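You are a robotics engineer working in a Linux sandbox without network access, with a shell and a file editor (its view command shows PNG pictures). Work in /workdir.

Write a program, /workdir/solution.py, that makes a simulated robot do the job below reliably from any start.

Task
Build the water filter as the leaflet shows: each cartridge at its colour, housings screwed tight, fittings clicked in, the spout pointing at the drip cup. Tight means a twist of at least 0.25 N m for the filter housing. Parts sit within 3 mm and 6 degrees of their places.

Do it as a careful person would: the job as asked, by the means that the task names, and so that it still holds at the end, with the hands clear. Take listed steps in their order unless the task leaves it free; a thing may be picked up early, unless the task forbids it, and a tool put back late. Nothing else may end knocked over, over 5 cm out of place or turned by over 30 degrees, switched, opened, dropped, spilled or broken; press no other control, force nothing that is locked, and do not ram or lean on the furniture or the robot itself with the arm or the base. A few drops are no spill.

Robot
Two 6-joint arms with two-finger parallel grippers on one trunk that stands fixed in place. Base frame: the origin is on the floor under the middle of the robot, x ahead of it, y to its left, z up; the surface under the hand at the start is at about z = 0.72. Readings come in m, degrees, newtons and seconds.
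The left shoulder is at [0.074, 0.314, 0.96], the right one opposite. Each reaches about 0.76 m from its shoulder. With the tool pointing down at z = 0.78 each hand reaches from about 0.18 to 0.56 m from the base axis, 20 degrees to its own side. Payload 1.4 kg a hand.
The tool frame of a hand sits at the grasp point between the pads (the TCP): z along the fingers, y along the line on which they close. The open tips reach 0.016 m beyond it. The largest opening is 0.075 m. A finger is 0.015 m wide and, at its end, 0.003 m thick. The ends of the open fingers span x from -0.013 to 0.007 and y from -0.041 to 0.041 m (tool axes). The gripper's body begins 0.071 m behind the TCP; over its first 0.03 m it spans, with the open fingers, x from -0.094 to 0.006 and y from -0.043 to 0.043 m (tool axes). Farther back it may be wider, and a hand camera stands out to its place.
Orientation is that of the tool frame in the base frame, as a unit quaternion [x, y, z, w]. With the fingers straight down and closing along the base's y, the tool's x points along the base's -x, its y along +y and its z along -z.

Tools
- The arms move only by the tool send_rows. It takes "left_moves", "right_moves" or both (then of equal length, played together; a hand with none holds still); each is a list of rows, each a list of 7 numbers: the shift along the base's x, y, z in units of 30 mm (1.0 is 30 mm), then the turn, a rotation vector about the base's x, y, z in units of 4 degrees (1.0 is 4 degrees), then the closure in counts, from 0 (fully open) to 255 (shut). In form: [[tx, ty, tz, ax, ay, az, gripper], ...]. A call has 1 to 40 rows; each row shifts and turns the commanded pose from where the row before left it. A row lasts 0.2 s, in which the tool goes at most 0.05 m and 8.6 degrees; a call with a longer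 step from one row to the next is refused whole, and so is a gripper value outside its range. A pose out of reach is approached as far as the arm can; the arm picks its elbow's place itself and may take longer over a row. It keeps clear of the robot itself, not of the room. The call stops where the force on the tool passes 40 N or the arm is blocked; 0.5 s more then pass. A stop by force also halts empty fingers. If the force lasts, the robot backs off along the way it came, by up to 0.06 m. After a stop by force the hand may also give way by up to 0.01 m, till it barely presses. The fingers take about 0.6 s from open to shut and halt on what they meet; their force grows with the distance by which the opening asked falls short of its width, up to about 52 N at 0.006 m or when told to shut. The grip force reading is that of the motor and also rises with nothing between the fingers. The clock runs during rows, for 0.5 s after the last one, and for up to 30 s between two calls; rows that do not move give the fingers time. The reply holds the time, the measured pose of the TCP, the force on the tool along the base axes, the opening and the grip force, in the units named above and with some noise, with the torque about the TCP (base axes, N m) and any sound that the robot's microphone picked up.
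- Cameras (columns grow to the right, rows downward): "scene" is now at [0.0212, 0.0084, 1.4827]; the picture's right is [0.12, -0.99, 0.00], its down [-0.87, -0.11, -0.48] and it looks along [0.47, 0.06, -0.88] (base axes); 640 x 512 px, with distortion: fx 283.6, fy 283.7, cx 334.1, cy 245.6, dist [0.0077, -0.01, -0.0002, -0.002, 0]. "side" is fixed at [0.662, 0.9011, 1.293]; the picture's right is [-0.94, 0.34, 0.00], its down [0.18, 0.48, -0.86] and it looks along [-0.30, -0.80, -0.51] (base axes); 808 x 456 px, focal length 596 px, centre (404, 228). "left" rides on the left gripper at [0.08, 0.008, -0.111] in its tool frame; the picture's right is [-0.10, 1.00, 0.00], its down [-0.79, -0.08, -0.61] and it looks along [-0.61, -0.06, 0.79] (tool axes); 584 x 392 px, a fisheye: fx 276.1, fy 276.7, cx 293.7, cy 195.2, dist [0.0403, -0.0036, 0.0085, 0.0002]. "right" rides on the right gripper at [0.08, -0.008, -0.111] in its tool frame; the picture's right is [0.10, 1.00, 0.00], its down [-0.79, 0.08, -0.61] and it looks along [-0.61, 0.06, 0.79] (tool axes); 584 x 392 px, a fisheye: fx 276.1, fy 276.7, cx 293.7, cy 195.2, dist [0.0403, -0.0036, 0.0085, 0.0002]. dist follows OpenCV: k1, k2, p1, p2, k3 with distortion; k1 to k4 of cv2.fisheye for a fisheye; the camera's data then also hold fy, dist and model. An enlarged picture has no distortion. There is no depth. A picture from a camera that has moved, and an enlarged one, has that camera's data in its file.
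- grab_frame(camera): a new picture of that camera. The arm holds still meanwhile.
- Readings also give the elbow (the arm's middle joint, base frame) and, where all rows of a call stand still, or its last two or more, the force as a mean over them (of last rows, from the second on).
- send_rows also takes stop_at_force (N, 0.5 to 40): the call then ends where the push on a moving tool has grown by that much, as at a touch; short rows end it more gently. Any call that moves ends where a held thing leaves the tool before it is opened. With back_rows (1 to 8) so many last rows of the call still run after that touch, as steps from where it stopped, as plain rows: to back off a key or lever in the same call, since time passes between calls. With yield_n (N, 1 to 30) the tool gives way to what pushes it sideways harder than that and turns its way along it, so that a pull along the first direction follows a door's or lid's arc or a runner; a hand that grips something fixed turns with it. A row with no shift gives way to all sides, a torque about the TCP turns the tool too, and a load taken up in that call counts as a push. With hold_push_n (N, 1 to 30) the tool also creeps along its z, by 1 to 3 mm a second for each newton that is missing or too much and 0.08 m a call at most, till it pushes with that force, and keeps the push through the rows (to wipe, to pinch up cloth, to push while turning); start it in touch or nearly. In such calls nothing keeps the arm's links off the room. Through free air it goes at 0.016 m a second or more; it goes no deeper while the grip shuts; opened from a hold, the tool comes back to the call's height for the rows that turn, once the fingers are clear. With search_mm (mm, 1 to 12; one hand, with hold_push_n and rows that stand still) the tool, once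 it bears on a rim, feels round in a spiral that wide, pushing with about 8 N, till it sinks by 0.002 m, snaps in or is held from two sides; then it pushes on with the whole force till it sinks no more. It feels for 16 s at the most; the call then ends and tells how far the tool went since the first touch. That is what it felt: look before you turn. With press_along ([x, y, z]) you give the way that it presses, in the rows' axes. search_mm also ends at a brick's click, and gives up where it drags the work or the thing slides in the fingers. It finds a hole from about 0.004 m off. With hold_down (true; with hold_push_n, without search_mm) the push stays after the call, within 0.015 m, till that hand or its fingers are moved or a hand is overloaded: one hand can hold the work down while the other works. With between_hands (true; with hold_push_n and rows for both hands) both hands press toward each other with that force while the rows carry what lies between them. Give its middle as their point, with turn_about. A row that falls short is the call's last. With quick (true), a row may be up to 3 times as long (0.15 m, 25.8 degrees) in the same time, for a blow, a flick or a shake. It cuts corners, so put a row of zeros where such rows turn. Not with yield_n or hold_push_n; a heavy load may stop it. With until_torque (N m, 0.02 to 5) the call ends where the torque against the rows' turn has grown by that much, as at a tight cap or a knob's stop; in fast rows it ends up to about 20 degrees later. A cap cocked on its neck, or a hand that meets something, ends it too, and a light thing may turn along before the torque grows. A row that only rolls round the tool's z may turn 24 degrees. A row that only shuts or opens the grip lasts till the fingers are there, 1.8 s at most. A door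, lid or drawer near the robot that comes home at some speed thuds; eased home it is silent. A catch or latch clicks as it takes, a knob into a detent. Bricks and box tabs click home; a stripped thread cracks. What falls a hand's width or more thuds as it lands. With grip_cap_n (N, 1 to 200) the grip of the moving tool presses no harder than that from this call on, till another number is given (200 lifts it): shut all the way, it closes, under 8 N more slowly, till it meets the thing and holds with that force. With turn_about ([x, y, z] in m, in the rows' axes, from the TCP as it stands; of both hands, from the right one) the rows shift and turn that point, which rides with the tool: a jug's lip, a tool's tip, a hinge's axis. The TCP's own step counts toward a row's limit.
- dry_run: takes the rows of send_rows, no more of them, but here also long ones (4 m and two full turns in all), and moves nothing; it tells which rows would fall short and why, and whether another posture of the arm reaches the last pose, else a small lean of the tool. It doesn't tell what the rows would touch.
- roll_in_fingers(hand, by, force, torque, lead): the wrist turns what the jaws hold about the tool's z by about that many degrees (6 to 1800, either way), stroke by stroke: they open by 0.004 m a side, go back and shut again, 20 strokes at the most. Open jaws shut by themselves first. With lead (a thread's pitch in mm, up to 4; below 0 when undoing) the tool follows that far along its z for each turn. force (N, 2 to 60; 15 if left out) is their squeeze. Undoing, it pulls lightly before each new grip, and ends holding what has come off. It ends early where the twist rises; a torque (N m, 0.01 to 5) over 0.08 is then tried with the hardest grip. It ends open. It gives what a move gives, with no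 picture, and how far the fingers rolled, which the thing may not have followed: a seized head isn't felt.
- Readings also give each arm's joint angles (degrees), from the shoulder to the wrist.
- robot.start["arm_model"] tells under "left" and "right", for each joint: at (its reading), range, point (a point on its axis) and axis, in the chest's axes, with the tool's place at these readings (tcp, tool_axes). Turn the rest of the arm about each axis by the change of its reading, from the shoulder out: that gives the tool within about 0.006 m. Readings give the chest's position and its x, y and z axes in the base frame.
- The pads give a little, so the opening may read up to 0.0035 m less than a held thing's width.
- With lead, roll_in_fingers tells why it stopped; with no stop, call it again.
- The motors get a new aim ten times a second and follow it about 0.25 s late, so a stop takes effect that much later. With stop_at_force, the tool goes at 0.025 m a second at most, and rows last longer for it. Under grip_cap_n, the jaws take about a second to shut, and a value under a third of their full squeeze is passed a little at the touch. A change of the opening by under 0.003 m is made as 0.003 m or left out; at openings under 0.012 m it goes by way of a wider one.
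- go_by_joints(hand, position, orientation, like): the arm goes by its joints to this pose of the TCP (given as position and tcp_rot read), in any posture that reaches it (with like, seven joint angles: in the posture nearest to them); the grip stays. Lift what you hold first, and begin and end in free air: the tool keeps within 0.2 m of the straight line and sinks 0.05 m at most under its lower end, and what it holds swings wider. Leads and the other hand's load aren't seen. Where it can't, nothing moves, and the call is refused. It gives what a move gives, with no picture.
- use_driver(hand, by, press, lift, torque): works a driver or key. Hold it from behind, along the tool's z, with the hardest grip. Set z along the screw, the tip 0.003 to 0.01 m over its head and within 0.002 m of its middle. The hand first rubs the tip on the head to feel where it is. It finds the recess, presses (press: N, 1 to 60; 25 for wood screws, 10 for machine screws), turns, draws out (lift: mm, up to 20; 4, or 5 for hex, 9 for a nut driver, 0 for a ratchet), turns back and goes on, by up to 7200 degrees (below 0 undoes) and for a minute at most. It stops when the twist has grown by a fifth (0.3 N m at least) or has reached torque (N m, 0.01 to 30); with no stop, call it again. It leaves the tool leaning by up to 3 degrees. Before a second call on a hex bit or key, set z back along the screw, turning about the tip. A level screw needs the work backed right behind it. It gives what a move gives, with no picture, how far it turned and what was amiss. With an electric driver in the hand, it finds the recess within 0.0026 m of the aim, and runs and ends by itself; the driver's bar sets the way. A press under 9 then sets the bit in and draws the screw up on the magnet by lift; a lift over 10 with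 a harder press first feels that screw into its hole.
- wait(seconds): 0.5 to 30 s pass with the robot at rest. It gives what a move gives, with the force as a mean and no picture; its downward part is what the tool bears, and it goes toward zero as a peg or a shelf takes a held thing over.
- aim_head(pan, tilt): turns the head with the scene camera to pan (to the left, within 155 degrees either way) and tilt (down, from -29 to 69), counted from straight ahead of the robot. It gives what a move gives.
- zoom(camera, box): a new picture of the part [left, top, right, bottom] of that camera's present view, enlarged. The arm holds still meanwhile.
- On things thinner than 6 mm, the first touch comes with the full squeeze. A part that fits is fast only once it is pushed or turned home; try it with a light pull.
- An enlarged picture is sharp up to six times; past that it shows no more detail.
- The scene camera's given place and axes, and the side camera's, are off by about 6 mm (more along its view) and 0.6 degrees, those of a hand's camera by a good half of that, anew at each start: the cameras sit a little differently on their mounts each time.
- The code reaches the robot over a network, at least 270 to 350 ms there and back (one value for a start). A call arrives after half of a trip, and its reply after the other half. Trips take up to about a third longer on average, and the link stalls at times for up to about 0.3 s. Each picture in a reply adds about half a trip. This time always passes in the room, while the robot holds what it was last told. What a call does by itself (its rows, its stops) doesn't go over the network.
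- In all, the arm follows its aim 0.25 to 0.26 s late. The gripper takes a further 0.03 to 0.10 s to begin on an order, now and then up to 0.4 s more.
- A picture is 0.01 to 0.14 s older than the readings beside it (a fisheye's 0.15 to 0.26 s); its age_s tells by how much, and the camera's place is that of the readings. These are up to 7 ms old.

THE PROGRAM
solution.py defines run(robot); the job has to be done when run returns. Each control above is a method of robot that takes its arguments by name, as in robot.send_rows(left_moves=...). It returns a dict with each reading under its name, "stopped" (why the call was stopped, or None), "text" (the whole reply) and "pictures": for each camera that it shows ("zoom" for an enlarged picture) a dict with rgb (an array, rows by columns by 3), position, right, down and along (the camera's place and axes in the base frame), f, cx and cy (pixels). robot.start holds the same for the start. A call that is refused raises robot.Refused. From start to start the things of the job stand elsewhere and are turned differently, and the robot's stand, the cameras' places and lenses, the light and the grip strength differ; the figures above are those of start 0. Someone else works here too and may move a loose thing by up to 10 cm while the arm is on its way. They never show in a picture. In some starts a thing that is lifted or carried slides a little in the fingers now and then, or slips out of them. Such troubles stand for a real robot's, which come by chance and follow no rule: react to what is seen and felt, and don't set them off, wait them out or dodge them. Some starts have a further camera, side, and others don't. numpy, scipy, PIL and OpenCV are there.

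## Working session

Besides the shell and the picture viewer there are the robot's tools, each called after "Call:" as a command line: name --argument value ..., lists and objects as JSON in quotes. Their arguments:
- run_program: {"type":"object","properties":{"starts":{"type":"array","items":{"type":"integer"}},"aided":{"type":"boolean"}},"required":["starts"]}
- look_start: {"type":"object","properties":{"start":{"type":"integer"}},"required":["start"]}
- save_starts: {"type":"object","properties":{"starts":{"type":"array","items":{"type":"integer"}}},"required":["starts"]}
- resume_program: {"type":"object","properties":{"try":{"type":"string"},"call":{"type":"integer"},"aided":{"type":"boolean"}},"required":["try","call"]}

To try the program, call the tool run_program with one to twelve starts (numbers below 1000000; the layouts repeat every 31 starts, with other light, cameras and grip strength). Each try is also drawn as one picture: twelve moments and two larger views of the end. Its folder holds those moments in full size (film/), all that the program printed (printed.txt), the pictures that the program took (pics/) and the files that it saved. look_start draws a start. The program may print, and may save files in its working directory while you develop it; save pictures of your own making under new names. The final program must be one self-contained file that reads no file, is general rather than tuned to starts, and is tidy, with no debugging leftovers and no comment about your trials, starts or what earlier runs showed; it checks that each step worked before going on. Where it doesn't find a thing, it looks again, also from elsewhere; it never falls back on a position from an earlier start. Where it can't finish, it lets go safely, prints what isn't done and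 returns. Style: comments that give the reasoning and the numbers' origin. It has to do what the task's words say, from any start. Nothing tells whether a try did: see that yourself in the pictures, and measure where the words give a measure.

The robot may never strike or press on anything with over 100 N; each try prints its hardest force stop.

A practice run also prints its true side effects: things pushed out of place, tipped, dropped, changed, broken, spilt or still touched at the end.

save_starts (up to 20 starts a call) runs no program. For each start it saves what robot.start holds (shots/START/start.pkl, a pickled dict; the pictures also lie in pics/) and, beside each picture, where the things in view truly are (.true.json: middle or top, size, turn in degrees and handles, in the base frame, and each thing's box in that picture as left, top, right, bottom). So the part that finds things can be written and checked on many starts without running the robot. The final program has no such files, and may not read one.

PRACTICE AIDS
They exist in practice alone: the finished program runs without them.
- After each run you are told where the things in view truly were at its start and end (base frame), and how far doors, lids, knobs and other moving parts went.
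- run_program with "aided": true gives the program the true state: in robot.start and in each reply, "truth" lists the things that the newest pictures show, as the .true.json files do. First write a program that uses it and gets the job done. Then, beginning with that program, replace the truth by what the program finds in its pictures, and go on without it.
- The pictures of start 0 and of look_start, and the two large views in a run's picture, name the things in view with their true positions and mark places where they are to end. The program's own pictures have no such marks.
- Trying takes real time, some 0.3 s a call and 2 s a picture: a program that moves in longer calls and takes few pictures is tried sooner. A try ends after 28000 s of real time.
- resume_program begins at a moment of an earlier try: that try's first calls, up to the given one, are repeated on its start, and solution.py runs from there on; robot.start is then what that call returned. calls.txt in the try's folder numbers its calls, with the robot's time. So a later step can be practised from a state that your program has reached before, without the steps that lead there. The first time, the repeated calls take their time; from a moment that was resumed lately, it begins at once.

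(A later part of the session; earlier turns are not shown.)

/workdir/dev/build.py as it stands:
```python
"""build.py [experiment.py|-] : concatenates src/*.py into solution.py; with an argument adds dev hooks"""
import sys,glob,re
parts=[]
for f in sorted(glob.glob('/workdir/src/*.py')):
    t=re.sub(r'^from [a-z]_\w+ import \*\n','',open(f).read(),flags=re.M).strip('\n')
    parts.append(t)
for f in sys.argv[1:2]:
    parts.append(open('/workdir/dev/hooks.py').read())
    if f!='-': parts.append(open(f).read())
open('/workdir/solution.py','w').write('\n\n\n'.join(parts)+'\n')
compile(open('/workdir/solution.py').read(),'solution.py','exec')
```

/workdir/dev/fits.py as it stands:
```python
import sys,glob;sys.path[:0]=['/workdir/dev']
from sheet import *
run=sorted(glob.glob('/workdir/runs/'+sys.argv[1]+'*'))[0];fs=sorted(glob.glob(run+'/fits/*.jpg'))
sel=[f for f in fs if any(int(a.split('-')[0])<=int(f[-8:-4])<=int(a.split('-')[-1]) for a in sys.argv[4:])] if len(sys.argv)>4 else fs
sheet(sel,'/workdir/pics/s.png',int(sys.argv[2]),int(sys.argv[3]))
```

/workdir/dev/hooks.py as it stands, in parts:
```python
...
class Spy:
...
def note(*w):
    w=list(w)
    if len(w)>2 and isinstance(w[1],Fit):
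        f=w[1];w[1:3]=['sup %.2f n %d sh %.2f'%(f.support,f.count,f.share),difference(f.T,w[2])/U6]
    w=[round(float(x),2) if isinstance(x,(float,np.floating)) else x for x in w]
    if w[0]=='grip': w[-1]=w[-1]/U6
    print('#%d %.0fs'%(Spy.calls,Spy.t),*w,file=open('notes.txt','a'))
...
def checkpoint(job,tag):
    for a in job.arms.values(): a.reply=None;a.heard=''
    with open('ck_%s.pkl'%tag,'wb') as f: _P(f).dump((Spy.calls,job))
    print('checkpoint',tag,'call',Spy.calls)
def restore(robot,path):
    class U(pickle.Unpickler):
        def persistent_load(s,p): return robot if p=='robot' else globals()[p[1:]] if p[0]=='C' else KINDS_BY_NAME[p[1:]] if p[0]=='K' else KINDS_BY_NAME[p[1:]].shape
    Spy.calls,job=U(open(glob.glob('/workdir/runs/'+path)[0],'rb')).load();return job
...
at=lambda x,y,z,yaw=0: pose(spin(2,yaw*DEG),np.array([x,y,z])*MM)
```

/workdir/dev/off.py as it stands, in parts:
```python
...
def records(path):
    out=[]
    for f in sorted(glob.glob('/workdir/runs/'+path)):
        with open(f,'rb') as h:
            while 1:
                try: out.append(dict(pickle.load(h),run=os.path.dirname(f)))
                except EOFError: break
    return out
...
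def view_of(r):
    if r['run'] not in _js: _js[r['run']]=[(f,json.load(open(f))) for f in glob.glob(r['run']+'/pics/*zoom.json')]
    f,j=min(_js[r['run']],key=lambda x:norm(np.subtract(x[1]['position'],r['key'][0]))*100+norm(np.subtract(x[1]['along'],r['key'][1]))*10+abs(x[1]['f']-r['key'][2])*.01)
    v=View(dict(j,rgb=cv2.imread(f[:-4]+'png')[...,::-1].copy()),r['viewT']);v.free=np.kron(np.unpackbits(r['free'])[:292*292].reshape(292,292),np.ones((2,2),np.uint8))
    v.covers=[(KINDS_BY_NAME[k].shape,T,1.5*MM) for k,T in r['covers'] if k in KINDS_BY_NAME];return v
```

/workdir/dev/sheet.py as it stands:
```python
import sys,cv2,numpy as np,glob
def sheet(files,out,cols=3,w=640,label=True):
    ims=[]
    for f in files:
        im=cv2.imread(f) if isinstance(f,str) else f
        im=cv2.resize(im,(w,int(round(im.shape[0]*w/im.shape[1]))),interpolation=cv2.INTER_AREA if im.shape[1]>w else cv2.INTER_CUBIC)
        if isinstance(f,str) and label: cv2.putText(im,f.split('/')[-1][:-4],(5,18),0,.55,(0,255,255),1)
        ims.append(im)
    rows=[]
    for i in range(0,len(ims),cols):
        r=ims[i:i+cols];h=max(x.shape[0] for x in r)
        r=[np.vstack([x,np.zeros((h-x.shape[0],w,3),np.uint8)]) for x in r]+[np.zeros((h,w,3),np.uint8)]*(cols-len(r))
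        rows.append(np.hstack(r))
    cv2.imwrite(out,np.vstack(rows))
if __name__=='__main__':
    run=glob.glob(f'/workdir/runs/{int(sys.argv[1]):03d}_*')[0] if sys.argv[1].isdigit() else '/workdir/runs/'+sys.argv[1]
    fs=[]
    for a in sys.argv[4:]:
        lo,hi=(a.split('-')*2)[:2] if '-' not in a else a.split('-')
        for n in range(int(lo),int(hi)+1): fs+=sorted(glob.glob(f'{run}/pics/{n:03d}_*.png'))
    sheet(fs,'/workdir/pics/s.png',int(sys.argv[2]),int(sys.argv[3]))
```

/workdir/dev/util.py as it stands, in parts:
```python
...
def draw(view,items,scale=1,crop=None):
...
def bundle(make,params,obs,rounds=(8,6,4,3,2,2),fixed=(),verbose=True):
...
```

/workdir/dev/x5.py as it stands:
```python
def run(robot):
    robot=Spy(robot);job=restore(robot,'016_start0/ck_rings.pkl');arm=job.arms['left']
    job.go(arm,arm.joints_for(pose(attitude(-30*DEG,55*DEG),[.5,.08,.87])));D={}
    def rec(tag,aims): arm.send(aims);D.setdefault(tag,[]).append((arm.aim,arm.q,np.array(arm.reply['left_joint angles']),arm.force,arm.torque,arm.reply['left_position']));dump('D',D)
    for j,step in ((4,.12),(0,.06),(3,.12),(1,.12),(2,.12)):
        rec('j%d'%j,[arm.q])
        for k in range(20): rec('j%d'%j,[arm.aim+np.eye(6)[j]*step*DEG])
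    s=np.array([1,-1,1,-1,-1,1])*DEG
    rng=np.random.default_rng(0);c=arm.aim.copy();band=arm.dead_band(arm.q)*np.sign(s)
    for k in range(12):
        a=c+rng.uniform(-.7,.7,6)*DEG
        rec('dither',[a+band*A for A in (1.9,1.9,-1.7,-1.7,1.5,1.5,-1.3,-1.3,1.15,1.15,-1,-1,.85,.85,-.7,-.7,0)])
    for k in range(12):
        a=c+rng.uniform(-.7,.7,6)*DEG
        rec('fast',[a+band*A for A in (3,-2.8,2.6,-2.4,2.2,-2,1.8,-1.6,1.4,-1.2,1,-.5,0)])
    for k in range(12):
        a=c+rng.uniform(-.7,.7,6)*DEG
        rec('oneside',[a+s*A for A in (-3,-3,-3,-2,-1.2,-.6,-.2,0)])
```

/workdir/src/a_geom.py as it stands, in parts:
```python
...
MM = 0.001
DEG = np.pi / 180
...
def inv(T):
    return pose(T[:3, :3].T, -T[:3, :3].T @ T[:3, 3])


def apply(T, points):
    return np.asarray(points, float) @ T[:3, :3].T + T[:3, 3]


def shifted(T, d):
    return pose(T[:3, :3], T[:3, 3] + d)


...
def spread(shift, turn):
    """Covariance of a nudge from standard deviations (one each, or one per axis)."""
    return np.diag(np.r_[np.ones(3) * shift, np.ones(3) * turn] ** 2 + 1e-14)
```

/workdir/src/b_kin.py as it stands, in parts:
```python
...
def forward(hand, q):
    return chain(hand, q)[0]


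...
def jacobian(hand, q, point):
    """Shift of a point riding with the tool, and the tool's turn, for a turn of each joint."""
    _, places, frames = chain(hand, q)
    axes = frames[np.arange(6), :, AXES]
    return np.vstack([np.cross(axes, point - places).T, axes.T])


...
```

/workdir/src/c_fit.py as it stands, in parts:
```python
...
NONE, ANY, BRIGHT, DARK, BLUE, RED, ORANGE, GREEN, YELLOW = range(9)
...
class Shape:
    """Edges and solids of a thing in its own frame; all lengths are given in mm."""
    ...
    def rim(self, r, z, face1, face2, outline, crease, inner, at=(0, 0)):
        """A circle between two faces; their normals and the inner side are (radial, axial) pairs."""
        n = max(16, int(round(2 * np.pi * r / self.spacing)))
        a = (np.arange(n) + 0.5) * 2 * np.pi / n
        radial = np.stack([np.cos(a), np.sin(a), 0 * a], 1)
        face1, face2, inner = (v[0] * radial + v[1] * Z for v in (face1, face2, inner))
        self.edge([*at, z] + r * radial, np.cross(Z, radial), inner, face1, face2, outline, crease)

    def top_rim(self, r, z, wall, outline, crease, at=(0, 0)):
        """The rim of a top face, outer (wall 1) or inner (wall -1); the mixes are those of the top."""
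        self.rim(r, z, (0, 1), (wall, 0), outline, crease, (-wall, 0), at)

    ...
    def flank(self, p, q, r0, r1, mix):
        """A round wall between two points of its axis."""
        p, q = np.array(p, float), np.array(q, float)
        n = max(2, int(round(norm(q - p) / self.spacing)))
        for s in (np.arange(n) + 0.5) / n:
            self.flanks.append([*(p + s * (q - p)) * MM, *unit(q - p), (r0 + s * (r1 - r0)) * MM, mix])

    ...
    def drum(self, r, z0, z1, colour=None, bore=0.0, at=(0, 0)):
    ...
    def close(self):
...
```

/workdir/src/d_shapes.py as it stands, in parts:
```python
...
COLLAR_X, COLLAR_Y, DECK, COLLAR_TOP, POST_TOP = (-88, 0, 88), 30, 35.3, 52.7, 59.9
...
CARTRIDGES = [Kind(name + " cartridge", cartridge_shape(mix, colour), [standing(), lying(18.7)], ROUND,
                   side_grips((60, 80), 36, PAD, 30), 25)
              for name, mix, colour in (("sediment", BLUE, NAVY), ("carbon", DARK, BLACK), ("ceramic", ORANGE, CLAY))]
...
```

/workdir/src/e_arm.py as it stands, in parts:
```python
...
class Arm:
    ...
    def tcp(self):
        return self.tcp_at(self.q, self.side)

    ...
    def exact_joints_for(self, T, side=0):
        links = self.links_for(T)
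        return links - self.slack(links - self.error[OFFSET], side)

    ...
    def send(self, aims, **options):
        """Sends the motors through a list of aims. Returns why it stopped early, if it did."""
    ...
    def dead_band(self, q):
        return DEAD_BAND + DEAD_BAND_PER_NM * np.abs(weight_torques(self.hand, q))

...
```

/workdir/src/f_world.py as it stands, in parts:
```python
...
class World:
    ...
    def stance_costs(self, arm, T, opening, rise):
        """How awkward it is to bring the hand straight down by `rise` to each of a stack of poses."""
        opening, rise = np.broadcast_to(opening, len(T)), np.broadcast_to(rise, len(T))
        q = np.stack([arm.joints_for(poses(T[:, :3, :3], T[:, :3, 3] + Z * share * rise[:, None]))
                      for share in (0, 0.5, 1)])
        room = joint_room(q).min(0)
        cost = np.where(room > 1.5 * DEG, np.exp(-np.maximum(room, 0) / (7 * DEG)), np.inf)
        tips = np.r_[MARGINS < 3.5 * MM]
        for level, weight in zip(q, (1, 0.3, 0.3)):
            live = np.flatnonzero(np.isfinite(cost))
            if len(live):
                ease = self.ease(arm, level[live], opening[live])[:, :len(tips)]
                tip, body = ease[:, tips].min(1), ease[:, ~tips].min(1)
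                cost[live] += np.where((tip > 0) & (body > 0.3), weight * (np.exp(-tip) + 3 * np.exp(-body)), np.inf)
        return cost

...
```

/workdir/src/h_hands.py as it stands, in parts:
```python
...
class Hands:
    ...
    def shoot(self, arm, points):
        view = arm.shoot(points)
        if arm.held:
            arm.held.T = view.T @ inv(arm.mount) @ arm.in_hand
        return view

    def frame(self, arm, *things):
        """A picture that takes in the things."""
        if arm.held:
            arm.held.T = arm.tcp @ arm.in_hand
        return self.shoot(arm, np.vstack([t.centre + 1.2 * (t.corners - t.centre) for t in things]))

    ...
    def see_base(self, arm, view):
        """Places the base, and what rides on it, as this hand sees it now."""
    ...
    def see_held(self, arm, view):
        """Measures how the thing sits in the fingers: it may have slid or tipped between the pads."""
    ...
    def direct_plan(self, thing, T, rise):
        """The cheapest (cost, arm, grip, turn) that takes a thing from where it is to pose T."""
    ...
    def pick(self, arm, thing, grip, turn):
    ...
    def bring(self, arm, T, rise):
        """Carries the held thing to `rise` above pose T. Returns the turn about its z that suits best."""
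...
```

```bash
cd /workdir && cut -c1-420 runs/020_start0/notes.txt; python3 dev/fits.py 020 4 400 290-400
```

```text
#280 0s PLAN 1.07 left 6 32
#284 395s pick sup 0.80 n 95 sh 1.00 [ 3.16 -0.39 -0.67  0.15  0.66  0.  ]
#290 404s grip 44.3 19.1 [ 2.06 -2.85  3.68 -0.66 -0.32  0.03]
#292 406s held sup 0.91 n 75 sh 0.84 [ 0.14 -3.09  3.63  0.09  0.47  0.2 ]
#295 413s held sup 0.96 n 72 sh 0.81 [ 1.69  0.2  -0.5  -0.09 -0.39 -0.  ]
#295 413s base sup 0.91 n 164 sh 0.37 [-0.35  1.64 -0.09  0.04 -0.   -0.19]
#295 413s mate 0.58 [-0.06  0.07  0.29  0.34  0.78]
#298 415s held sup 1.00 n 71 sh 0.80 [ 0.5   0.06 -0.21  0.21  0.01  0.  ]
#298 415s base sup 0.92 n 159 sh 0.36 [ 0.68 -0.74  0.04 -0.03 -0.04  0.03]
#298 415s mate 0.59 [-0.05 -0.03  0.24  0.27  0.77]
#300 418s above [-0.52  0.12 13.41] [-0.54  0.32] [-3.6  1.6  1.1]
#301 437s {'stopped': None, "left joints allow a turn about the tool's z of": [140.0, -90.0], 'the left tool went since the first touch': [0.0008, -0.0038, -0.0009]}
#301 437s searched [ 5.69 -6.69 -2.41] [-8.81 -0.71] [5.1 0.6 8.2]
#302 438s still [ 5.6  -6.66 -2.48] [-8.81 -0.76] [2.8 2.3 6.9]
#303 438s held sup 0.84 n 32 sh 0.46 [-0.86  1.03  0.01 -0.53 10.72 -0.18]
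#303 438s base sup 0.89 n 123 sh 0.27 [-2.98 -3.12 -1.8  -0.18  0.13 -0.31]
#303 438s mate 0.96 [-0.18 -0.4   0.58  2.24  2.72]
#306 442s base sup 0.96 n 73 sh 0.16 [ 3.81  3.87  2.2   0.12 -0.04  0.28]
#306 442s seated 0.86 66 [ 0.14  3.35 -0.29  0.6   1.35]
#307 446s dither [-1.19  2.05  2.59  3.3  -3.98 -1.62] [-33.05  -8.99 -39.33  -0.62   8.5   -2.57]
#307 446s PLAN 0.73 right 6 0
#311 454s pick sup 0.83 n 94 sh 1.00 [ 3.13  0.83  0.18 -0.64  0.29  0.  ]
#318 463s grip 44.6 19.8 [-1.17 -0.11 -0.21  0.33  0.35 -0.1 ]
#320 465s held sup 0.76 n 72 sh 0.83 [ 0.59  1.09  0.5   0.74 -0.74  0.02]
#323 473s held sup 1.00 n 67 sh 0.74 [ 0.27  0.24 -0.05 -0.37  0.9  -0.01]
#323 473s base sup 0.91 n 227 sh 0.52 [-0.69 -1.74  0.28  0.21  0.39  0.18]
#323 473s mate 0.65 [ 0.87 -0.18  0.37  0.38  0.16]
#327 477s held sup 0.99 n 68 sh 0.75 [ 0.1   0.04 -0.04  0.06 -0.05 -0.  ]
#327 477s base sup 0.86 n 237 sh 0.54 [-0.96 -0.67  0.41  0.03  0.12 -0.01]
#327 477s mate 0.62 [ 1.67 -0.13  0.26  1.3  -1.04]
#333 484s above [ 2.52  0.5  13.87] [-0.71  0.08] [1.  1.3 0.2]
#334 491s REPLY stopped in row 2 (right hand): it sank and bears again, or is held from two sides; the commanded pose is now the measured one {"right joints allow a turn about the tool's z of": [120.0, -120.0], 'the right tool went since the first touch': [0.0008, 0.0003, -0.0101]}
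#334 491s {'stopped': 'stopped in row 2 (right hand): it sank and bears again, or is held from two sides; the commanded pose is now the measured one', "right joints allow a turn about the tool's z of": [120.0, -120.0], 'the right tool went since the first touch': [0.0008, 0.0003, -0.0101], 'stopped in row 2 (right hand)': 'it sank and bears again, or is held from two sides; the commanded pose is now the measured one'
#334 491s searched [ 9.81  6.78 -5.53] [-4.05 -2.81] [ 0.2 -0.6 -0.4]
#335 492s still [ 9.78  6.7  -5.63] [-4.06 -2.81] [0.4 0.4 0.9]
#336 492s held sup 0.87 n 63 sh 0.79 [-3.88 -2.92  1.37 -3.58  4.98 -0.04]
#336 492s base sup 0.73 n 220 sh 0.54 [-1.65 -1.49  1.11 -0.01  0.08  0.29]
#336 492s mate 0.45 [ 0.1   1.42  0.48 -0.5   1.43]
#339 496s base sup 0.41 n 151 sh 0.35 [-3.39 -0.2   2.22  0.15  0.05  0.09]
```

View /workdir/pics/s.png

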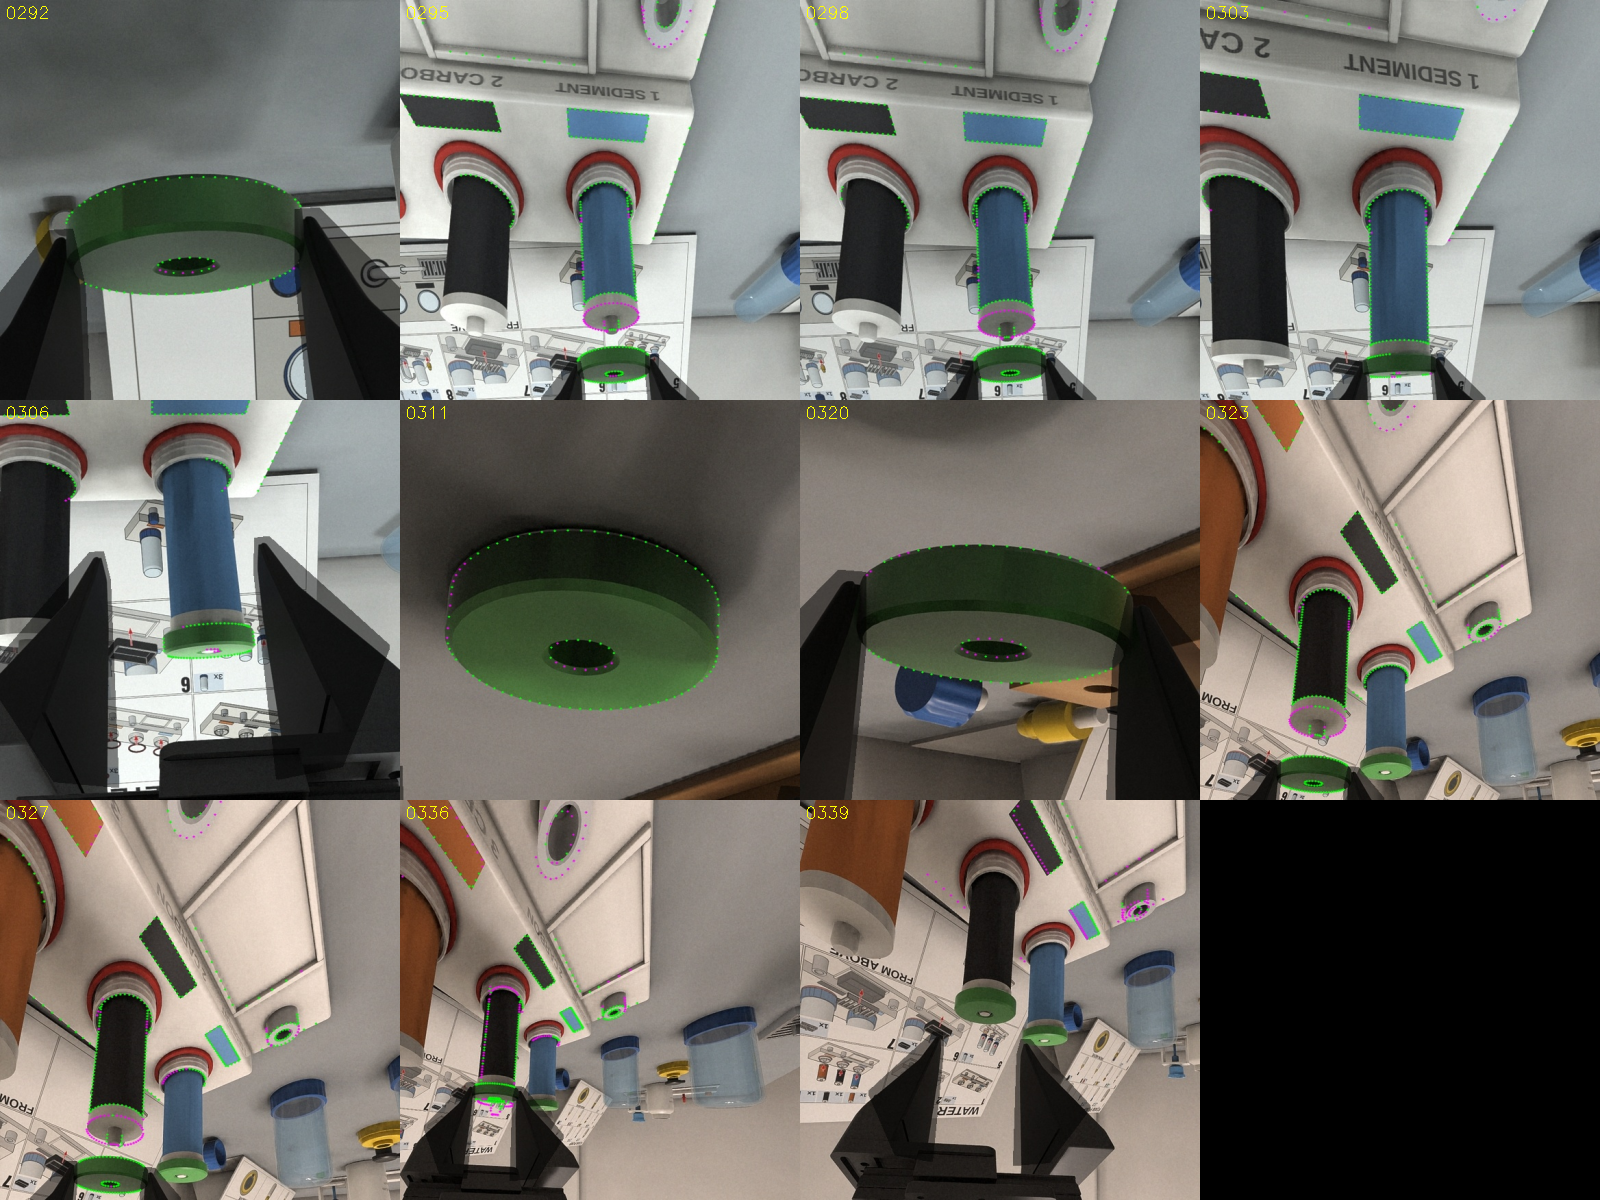

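```bash
cd /workdir && cat > dev/x7.py <<'EOF'
PAT=np.array([1,-1,1,-1,-1,1])
def shake(arm,path,A=2.5,fade=(2,1.6,1.3,1,.5,0),**k):
    band=arm.dead_band(arm.q)*PAT;path=list(path)+[path[-1]]*len(fade);amp=[A]*(len(path)-len(fade))+list(fade)
    r=arm.send([q+arm.bias+band*a*(-1)**(len(path)-i) for i,(q,a) in enumerate(zip(path,amp))],**k);arm.side=np.zeros(6);return r
def run(robot):
    robot=Spy(robot);job=restore(robot,'016_start0/ck_rings.pkl');of=lambda k:[t for t in job.world.things if t.kind is k]
    thing=of(CARTRIDGES[1])[0];seat=at(0,COLLAR_Y,DECK);entry=24.6*MM;rise=.05
    cost,arm,grip,turn=job.direct_plan(thing,job.base.T@seat,rise);note('PLAN',cost,arm.hand,thing.kind.grips.index(grip),turn)
    job.pick(arm,thing,grip,turn);job.see_held(arm,job.frame(arm,thing));S=job.bring(arm,job.base.T@seat,rise);arm.bias=np.zeros(6)
    goal=lambda up,off=(0,0): shifted(job.base.T@seat@S,np.r_[off,up])@inv(arm.in_hand)
    J=lambda up,off=(0,0): arm.exact_joints_for(goal(up,off))
    def look():
        arm.held.T=arm.tcp@arm.in_hand;c=apply(job.base.T,[0,.01,.036])
        v=job.shoot(arm,np.vstack([arm.held.corners,c+.09*np.array([X,-X,Y,-Y])]));job.see_held(arm,v);job.see_base(arm,v)
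    def state(): T=arm.tcp@arm.in_hand;return np.r_[(T[:3,3]-(job.base.T@seat)[:3,3])/MM,T[:2,2]/DEG]
    def land(up,off=(0,0),gain=.4,n=5):
        g=J(up,off);q=arm.q;shake(arm,[q+(g-q)*min(1,(k+1)/(n-2)) for k in range(n)]);arm.bias=arm.bias+gain*(g-arm.q)
    look()
    for g in (1,.5,.4): land(entry+.012,gain=g);note('land',state(),arm.bias/DEG);look()
    checkpoint(job,'hover')
    rng=np.random.default_rng(0)
    for rep in range(3):
      for size in (0,2,3.5):
        for name in ('straight','circle','wide'):
            a=rng.uniform(0,6.28);off=size*MM*np.array([np.cos(a),np.sin(a)])
            land(entry+.006,off,.3);s0=state()
            if name=='straight': path=[J(entry+.006-.001*k,off) for k in range(1,15)]
            else:
                R=.002 if name=='circle' else .004;n=24 if name=='circle' else 32
                path=[J(entry+.003-.010*k/n,off+R*min(1,k/(n*.6),(n-k)/3)*np.array([np.cos(k*.7),np.sin(k*.7)])) for k in range(1,n+1)]
            shake(arm,path);s=state();note('TRY',name,off/MM,s0-np.r_[off/MM,0,0,0],s,'IN' if s[2]<entry/MM-3.5 else 'out')
            land(entry+.009,gain=0,n=6)
        look()
EOF
python3 dev/build.py dev/x7.py
```

```text
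(no output)
```

Call:
resume_program --try "016_start0" --call 116

```text
start 0: the program ran to its end; ended at 569 s after 110 calls; force stops 0; side effects: cartridge carbon is still touched; picture: runs/021_start0/film.png
truly, at the start (base frame, m): water filter base middle [0.483, 0.079, 0.75], turned -94.0 degrees; seal ring middle [0.312, 0.158, 0.734], turned -81.0 degrees; sediment cartridge middle [0.304, 0.233, 0.777], turned 176.0 degrees; spacer disc middle [0.322, -0.364, 0.725], turned -51.0 degrees; seal ring middle [0.326, 0.071, 0.734], turned -81.0 degrees; carbon cartridge middle [0.484, 0.269, 0.777], turned -87.0 degrees; spacer disc middle [0.408, -0.328, 0.725], turned 30.0 degrees; seal ring middle [0.339, -0.015, 0.734], turned -81.0 degrees; ceramic cartridge middle [0.578, 0.317, 0.777], turned 89.0 degrees; spacer disc middle [0.502, -0.12, 0.725], turned 43.0 degrees; drip cup middle [0.264, -0.138, 0.73], turned -113.0 degrees; drip grid middle [0.282, 0.417, 0.733], turned 81.0 degrees; filter housing middle [0.355, 0.361, 0.785], turned -84.0 degrees; filter housing middle [0.463, 0.343, 0.785], turned -71.0 degrees; filter housing middle [0.663, 0.407, 0.748], turned -4.0 degrees; inlet nipple middle [0.606, -0.161, 0.73], turned 82.0 degrees
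truly, at the end (base frame, m): water filter base middle [0.483, 0.079, 0.75], turned -94.0 degrees; seal ring middle [0.52, 0.164, 0.758], turned 169.0 degrees; sediment cartridge middle [0.304, 0.233, 0.777], turned 176.0 degrees; spacer disc middle [0.322, -0.364, 0.725], turned -51.0 degrees; seal ring middle [0.513, 0.075, 0.758], turned -27.0 degrees; carbon cartridge middle [0.513, 0.077, 0.845], turned -118.0 degrees; spacer disc middle [0.408, -0.328, 0.725], turned 30.0 degrees; seal ring middle [0.506, -0.011, 0.758], turned -161.0 degrees; ceramic cartridge middle [0.578, 0.317, 0.777], turned 89.0 degrees; spacer disc middle [0.502, -0.12, 0.725], turned 43.0 degrees; drip cup middle [0.264, -0.138, 0.73], turned -113.0 degrees; drip grid middle [0.282, 0.417, 0.733], turned 81.0 degrees; filter housing middle [0.355, 0.361, 0.785], turned -84.0 degrees; filter housing middle [0.463, 0.343, 0.785], turned -71.0 degrees; filter housing middle [0.663, 0.407, 0.748], turned -4.0 degrees; inlet nipple middle [0.606, -0.161, 0.73], turned 82.0 degrees
checkpoint hover call 136
```

```bash
cd /workdir && cut -c1-200 runs/021_start0/notes.txt
```

```text
#116 0s PLAN 1.11 left 43 12
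#119 188s pick sup 0.85 n 150 sh 1.00 [ 0.2   1.43  0.94  0.98 -1.24  0.02]
#125 196s grip 36.3 25.0 [ 0.57 -0.18  0.22  0.09 -0.09  0.31]
#127 198s held sup 0.71 n 110 sh 0.74 [-3.14 -1.95 -0.9  -2.25  4.12  0.12]
#130 203s held sup 0.75 n 106 sh 0.71 [ 1.24  0.04 -0.11 -0.05 -0.89 -0.04]
#130 203s base sup 0.81 n 191 sh 0.44 [ 0.15  1.19 -0.07  0.09 -0.46  0.41]
#131 207s land [-5.01  3.54 28.64  1.05 -1.03] [-0.04 -0.42 -0.49 -0.52  0.34 -0.15]
#132 207s held sup 0.79 n 107 sh 0.72 [-0.56 -0.05 -0.01 -0.05  0.43  0.  ]
#132 207s base sup 0.88 n 176 sh 0.42 [ 0.29 -0.13 -0.7   0.03  0.05  0.04]
#133 210s land [-0.71 -0.93 35.65  0.12 -0.15] [ 0.03 -0.47 -0.38 -0.76  0.29 -0.03]
#134 210s held sup 0.75 n 107 sh 0.72 [ 0.46  0.1   0.04  0.12 -0.3   0.01]
#134 210s base sup 0.84 n 180 sh 0.42 [-0.64 -0.15  0.3  -0.07 -0.19 -0.13]
#135 214s land [ 0.97 -0.53 38.64 -0.48 -0.05] [ 0.04 -0.41 -0.3  -0.8   0.26 -0.08]
#136 214s held sup 0.74 n 107 sh 0.72 [-0.19 -0.04 -0.01 -0.01  0.04  0.  ]
#136 214s base sup 0.83 n 183 sh 0.43 [ 0.21  0.35 -0.28  0.   -0.05  0.03]
#138 222s TRY straight [-0. -0.] [ 0.29 -0.05 31.74 -0.47 -0.08] [-1.   -0.68 15.47 -0.1   0.16] IN
#141 235s TRY circle [-0.  0.] [-0.45  1.46 29.64 -0.22 -0.24] [ 0.13  0.61 17.71 -0.35 -0.01] IN
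#144 250s TRY wide [0. 0.] [ 2.03 -0.84 33.08 -0.86  0.19] [ 0.03 -0.36 18.79 -0.34 -0.01] IN
#146 253s held sup 0.78 n 106 sh 0.71 [-1.    0.05  0.05  0.03  0.62 -0.01]
#146 253s base sup 0.89 n 183 sh 0.43 [ 0.05 -0.87  0.07  0.02  0.13  0.  ]
#148 262s TRY straight [1.99 0.21] [-0.49 -0.32 31.14 -0.17  0.13] [-0.33  1.62 12.22  0.42 -0.48] IN
#151 275s TRY circle [ 0.77 -1.85] [ 0.16 -0.38 30.15 -0.06 -0.22] [-0.32  0.28 14.33  0.27 -0.43] IN
#154 289s TRY wide [ 1.7  -1.05] [ 0.2   0.82 30.19 -0.08 -0.18] [ 1.83 -0.12 17.44 -0.02 -0.3 ] IN
#156 292s held sup 0.79 n 108 sh 0.72 [-2.7  -0.49 -2.7  -0.34  1.85  0.  ]
#156 292s base sup 0.90 n 182 sh 0.43 [-0.04  0.49 -0.21  0.06  0.05  0.02]
#158 301s TRY straight [-2.75 -2.17] [ 0.43 -0.17 29.54 -0.04 -0.23] [ 1.31 -5.72 24.22 -1.15  0.72] out
#161 314s TRY circle [-0.46 -3.47] [-0.36  0.26 28.42  0.22 -0.31] [ 5.43 -7.33 27.25 -1.93  0.98] out
#164 329s TRY wide [-3.37 -0.94] [-1.21  0.22 29.29 -0.09 -0.35] [-2.04 -1.05 17.79 -0.3  -0.09] IN
#166 332s held sup 0.80 n 109 sh 0.73 [-0.13 -0.02 -2.52 -0.02  0.12  0.  ]
#166 332s base sup 0.81 n 170 sh 0.41 [ 0.29 -0.17  0.46 -0.06 -0.03 -0.01]
#168 340s TRY straight [ 0. -0.] [ 0.13 -0.51 30.35 -0.18  0.09] [-1.27  0.87 15.62 -0.01 -0.38] IN
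#171 353s TRY circle [ 0. -0.] [-0.73 -1.11 29.93  0.17 -0.2 ] [ 0.01  0.63 17.   -0.13 -0.08] IN
#174 368s TRY wide [0. 0.] [ 0.64  1.32 30.94 -0.35  0.14] [-0.76  0.39 16.98 -0.07 -0.19] IN
#176 371s held sup 0.79 n 109 sh 0.73 [-2.07 -0.22  0.   -0.13  1.3  -0.  ]
#176 371s base sup 0.84 n 177 sh 0.42 [-0.66  0.09 -0.26 -0.   -0.04 -0.15]
#178 380s TRY straight [ 1.25 -1.57] [-0.69  0.73 30.55 -0.26 -0.18] [ 0.14  0.54 14.45  0.31 -0.72] IN
#181 393s TRY circle [1.96 0.42] [-0.33 -0.36 30.43 -0.29 -0.17] [ 0.61  0.34 14.63  0.07 -0.3 ] IN
#184 407s TRY wide [-0.26 -1.98] [ 1.66 -2.84 31.03 -0.46  0.3 ] [-0.91 -0.55 16.32 -0.02 -0.31] IN
#186 411s held sup 0.79 n 113 sh 0.76 [ 0.31 -0.11 -7.54 -0.09  0.17  0.  ]
#186 411s base sup 0.84 n 159 sh 0.38 [-0.15 -0.49  0.05 -0.01  0.01  0.03]
#188 419s TRY straight [1.58 3.12] [-0.84  1.42 29.19  0.02 -0.17] [ 0.35  2.28 15.86 -0.14 -0.05] IN
#191 432s TRY circle [ 2.28 -2.66] [ 0.06 -2.12 33.73 -0.65  0.22] [ 0.15  0.23 13.87  0.45 -0.7 ] IN
#194 447s TRY wide [-3.38 -0.9 ] [ 0.16 -0.18 29.82 -0.13 -0.12] [-1.65 -0.44 18.33 -0.53  0.06] IN
#196 450s held sup 0.78 n 111 sh 0.74 [-0.57 -0.04  0.07 -0.06  0.07 -0.02]
#196 450s base sup 0.96 n 171 sh 0.40 [ 0.87  0.44 -0.07  0.09  0.1   0.19]
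#198 458s TRY straight [-0.  0.] [-0.62  0.4  29.42 -0.08 -0.35] [-0.39  0.93 14.27  0.09 -0.38] IN
#201 471s TRY circle [-0.  0.] [-1.44  1.33 30.89 -0.04 -0.17] [-0.37  1.01 16.58  0.02 -0.31] IN
#204 486s TRY wide [0. 0.] [ 0.94 -0.03 26.91 -0.08 -0.37] [ 0.65 -0.11 20.09 -0.41  0.22] IN
#206 489s held sup 0.81 n 111 sh 0.74 [-2.08 -0.18 -0.03 -0.07  1.22  0.01]
#206 489s base sup 0.98 n 164 sh 0.38 [-0.19 -0.47  0.11  0.02  0.04 -0.01]
#208 498s TRY straight [1.42 1.41] [ 0.02  0.2  30.97 -0.13 -0.22] [ 4.99 -1.11 24.3  -1.27  0.65] out
#211 511s TRY circle [-0.96 -1.75] [-0.68  1.87 29.56  0.2  -0.45] [-0.87 -0.36 17.17 -0.01 -0.58] IN
#214 526s TRY wide [-1.21 -1.59] [ 1.64 -1.17 32.34 -0.25 -0.08] [-0.08  0.27 18.08 -0.07  0.07] IN
#216 529s held sup 0.82 n 111 sh 0.74 [-1.81 -0.14  0.07 -0.06  0.99  0.  ]
#216 529s base sup 0.96 n 164 sh 0.39 [ 0.27  0.65 -0.06 -0.01  0.04  0.02]
#218 537s TRY straight [-2.62 -2.32] [ 0.59 -0.22 30.02  0.01 -0.14] [ 2.45 -5.87 24.39 -1.22  0.94] out
#221 550s TRY circle [-2.6   2.34] [-0.59  1.24 28.77  0.14 -0.16] [-1.18  0.56 19.24 -0.34  0.2 ] IN
#224 565s TRY wide [ 3.5  -0.07] [ 0.74 -1.84 32.46 -0.1   0.04] [ 8.87 -2.35 24.7  -1.25  0.74] out
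#226 568s held sup 0.83 n 111 sh 0.74 [-0.93 -0.06  0.01 -0.08  0.64 -0.01]
#226 568s base sup 0.97 n 158 sh 0.37 [-0.47 -1.22  0.04 -0.05  0.01 -0.11]
```

```bash
cd /workdir && cat > /tmp/a.py <<'EOF'
import sys;sys.path[:0]=['/workdir/dev']
from off import *
import util
M=records('020*/moves.pkl')
for m in M:
    if m['call']==302:
        T=forward('left',m['q']);J=jacobian('left',m['q'],T[:3,3]);tau=-J.T@np.r_[m['force'],m['torque']];print(tau,tau/(np.array([-1.19,2.05,2.59,3.3,-3.98,-1.62])*DEG))
M=records('021*/moves.pkl')+records('017*/moves.pkl')
A=[];B=[]
for m in M:
    T=forward(m['hand'],m['q']);J=jacobian(m['hand'],m['q'],T[:3,3]);A.append(m['aim']-m['q']);B.append(-J.T@np.r_[m['force'],m['torque']])
A=np.array(A);B=np.array(B)
for j in range(6): print(j,np.polyfit(A[:,j],B[:,j],1),np.corrcoef(A[:,j],B[:,j])[0,1],A[:,j].std()/DEG)
R=records('017*/fits.pkl')+records('020*/fits.pkl')+records('021*/fits.pkl')+records('016*/fits.pkl')
def cart(p,mix):
    s=Shape(2.5)
    s.flank((0,0,7),(0,0,98),p['r'],p['r'],mix);s.band(p['r'],p['z0'],mix,1);s.band(p['rc'],p['z1'],mix,-1)
    s.top_rim(p['rt'],p['top'],1,ANY,ANY);s.rim(p['rb'],0,(0,-1),(1,0),ANY,NONE,(-1,1))
    s.flank((0,0,106),(0,0,113),p['rp'],p['rp'],ANY);s.top_rim(p['rq'],p['pin'],1,NONE,BRIGHT)
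    s.drum(17.5,0,7);s.drum(17.5,7,98);s.drum(18,98,104);s.drum(4.3,104,114);return s.close()
ims=[]
for k,mix in zip(CARTRIDGES,(BLUE,DARK,ORANGE)):
    rs=[r for r in R if r['kind']==k.name and r['sup']>.55 and r['who']!='see_held']+[r for r in R if r['kind']==k.name and r['who']=='see_held'][:3]
    obs=[[view_of(r),r['T'],spread(2*MM,2*DEG)] for r in rs];print(len(obs))
    p=util.bundle(lambda p:cart(p,mix),dict(r=17.93,z0=7,rc=18.73,z1=98,rt=18.73,top=105,rb=18.73,rp=4.9,rq=3.8,pin=115),obs,rounds=(6,4,3,2,2),fixed=('top',))
    ims+=[util.draw(o[0],[(cart(p,mix),o[1])],2,1.1) for o in obs[:4]]
sheet(ims,'/workdir/pics/s.png',4,400)
EOF
python3 /tmp/a.py
```

```text
[-1.377  3.068  2.852  1.16  -0.717 -0.306] [66.315 85.746 63.096 20.139 10.327 10.825]
0 [30.515 -0.065] 0.20344798696081262 0.1572558485726131
1 [48.314 -0.157] 0.6289414309694166 0.8116554282313744
2 [82.22  -0.134] 0.6054377498032903 0.4524539333202944
3 [-8.857 -0.283] -0.1567186647838159 0.7172597344890148
4 [-0.188 -0.039] -0.003875573985377756 0.29963443241903853
5 [ 7.63  -0.024] 0.3288043165577188 0.27498803475952943
11
6 0.882 0.81 
4 0.902 0.82 
3 0.911 0.83 
2 0.916 0.84 {'r': 18.1, 'z0': 6.86, 'rc': 18.61, 'z1': 97.67, 'rt': 18.82, 'top': 105, 'rb': 18.74, 'rp': 4.74, 'rq': 2.68, 'pin': 114.5}
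2 0.917 0.84 {'r': 18.1, 'z0': 6.84, 'rc': 18.61, 'z1': 97.67, 'rt': 18.83, 'top': 105, 'rb': 18.77, 'rp': 4.74, 'rq': 2.7, 'pin': 114.5}
10
6 0.877 0.69 
4 0.898 0.7 
3 0.901 0.73 
2 0.906 0.73 {'r': 18.19, 'z0': 7.09, 'rc': 18.53, 'z1': 97.86, 'rt': 18.87, 'top': 105, 'rb': 18.75, 'rp': 4.78, 'rq': 3.48, 'pin': 114.92}
2 0.916 0.79 {'r': 18.2, 'z0': 7.04, 'rc': 18.53, 'z1': 97.86, 'rt': 18.88, 'top': 105, 'rb': 18.8, 'rp': 4.79, 'rq': 3.35, 'pin': 114.62}
5
6 0.917 0.86 
4 0.941 0.9 
3 0.935 0.86 
2 0.937 0.86 {'r': 18.22, 'z0': 7.04, 'rc': 18.99, 'z1': 97.83, 'rt': 18.9, 'top': 105, 'rb': 18.76, 'rp': 4.89, 'rq': 3.73, 'pin': 115.08}
2 0.943 0.87 {'r': 18.22, 'z0': 7.03, 'rc': 18.98, 'z1': 97.83, 'rt': 18.9, 'top': 105, 'rb': 18.77, 'rp': 4.9, 'rq': 3.79, 'pin': 115.1}
```

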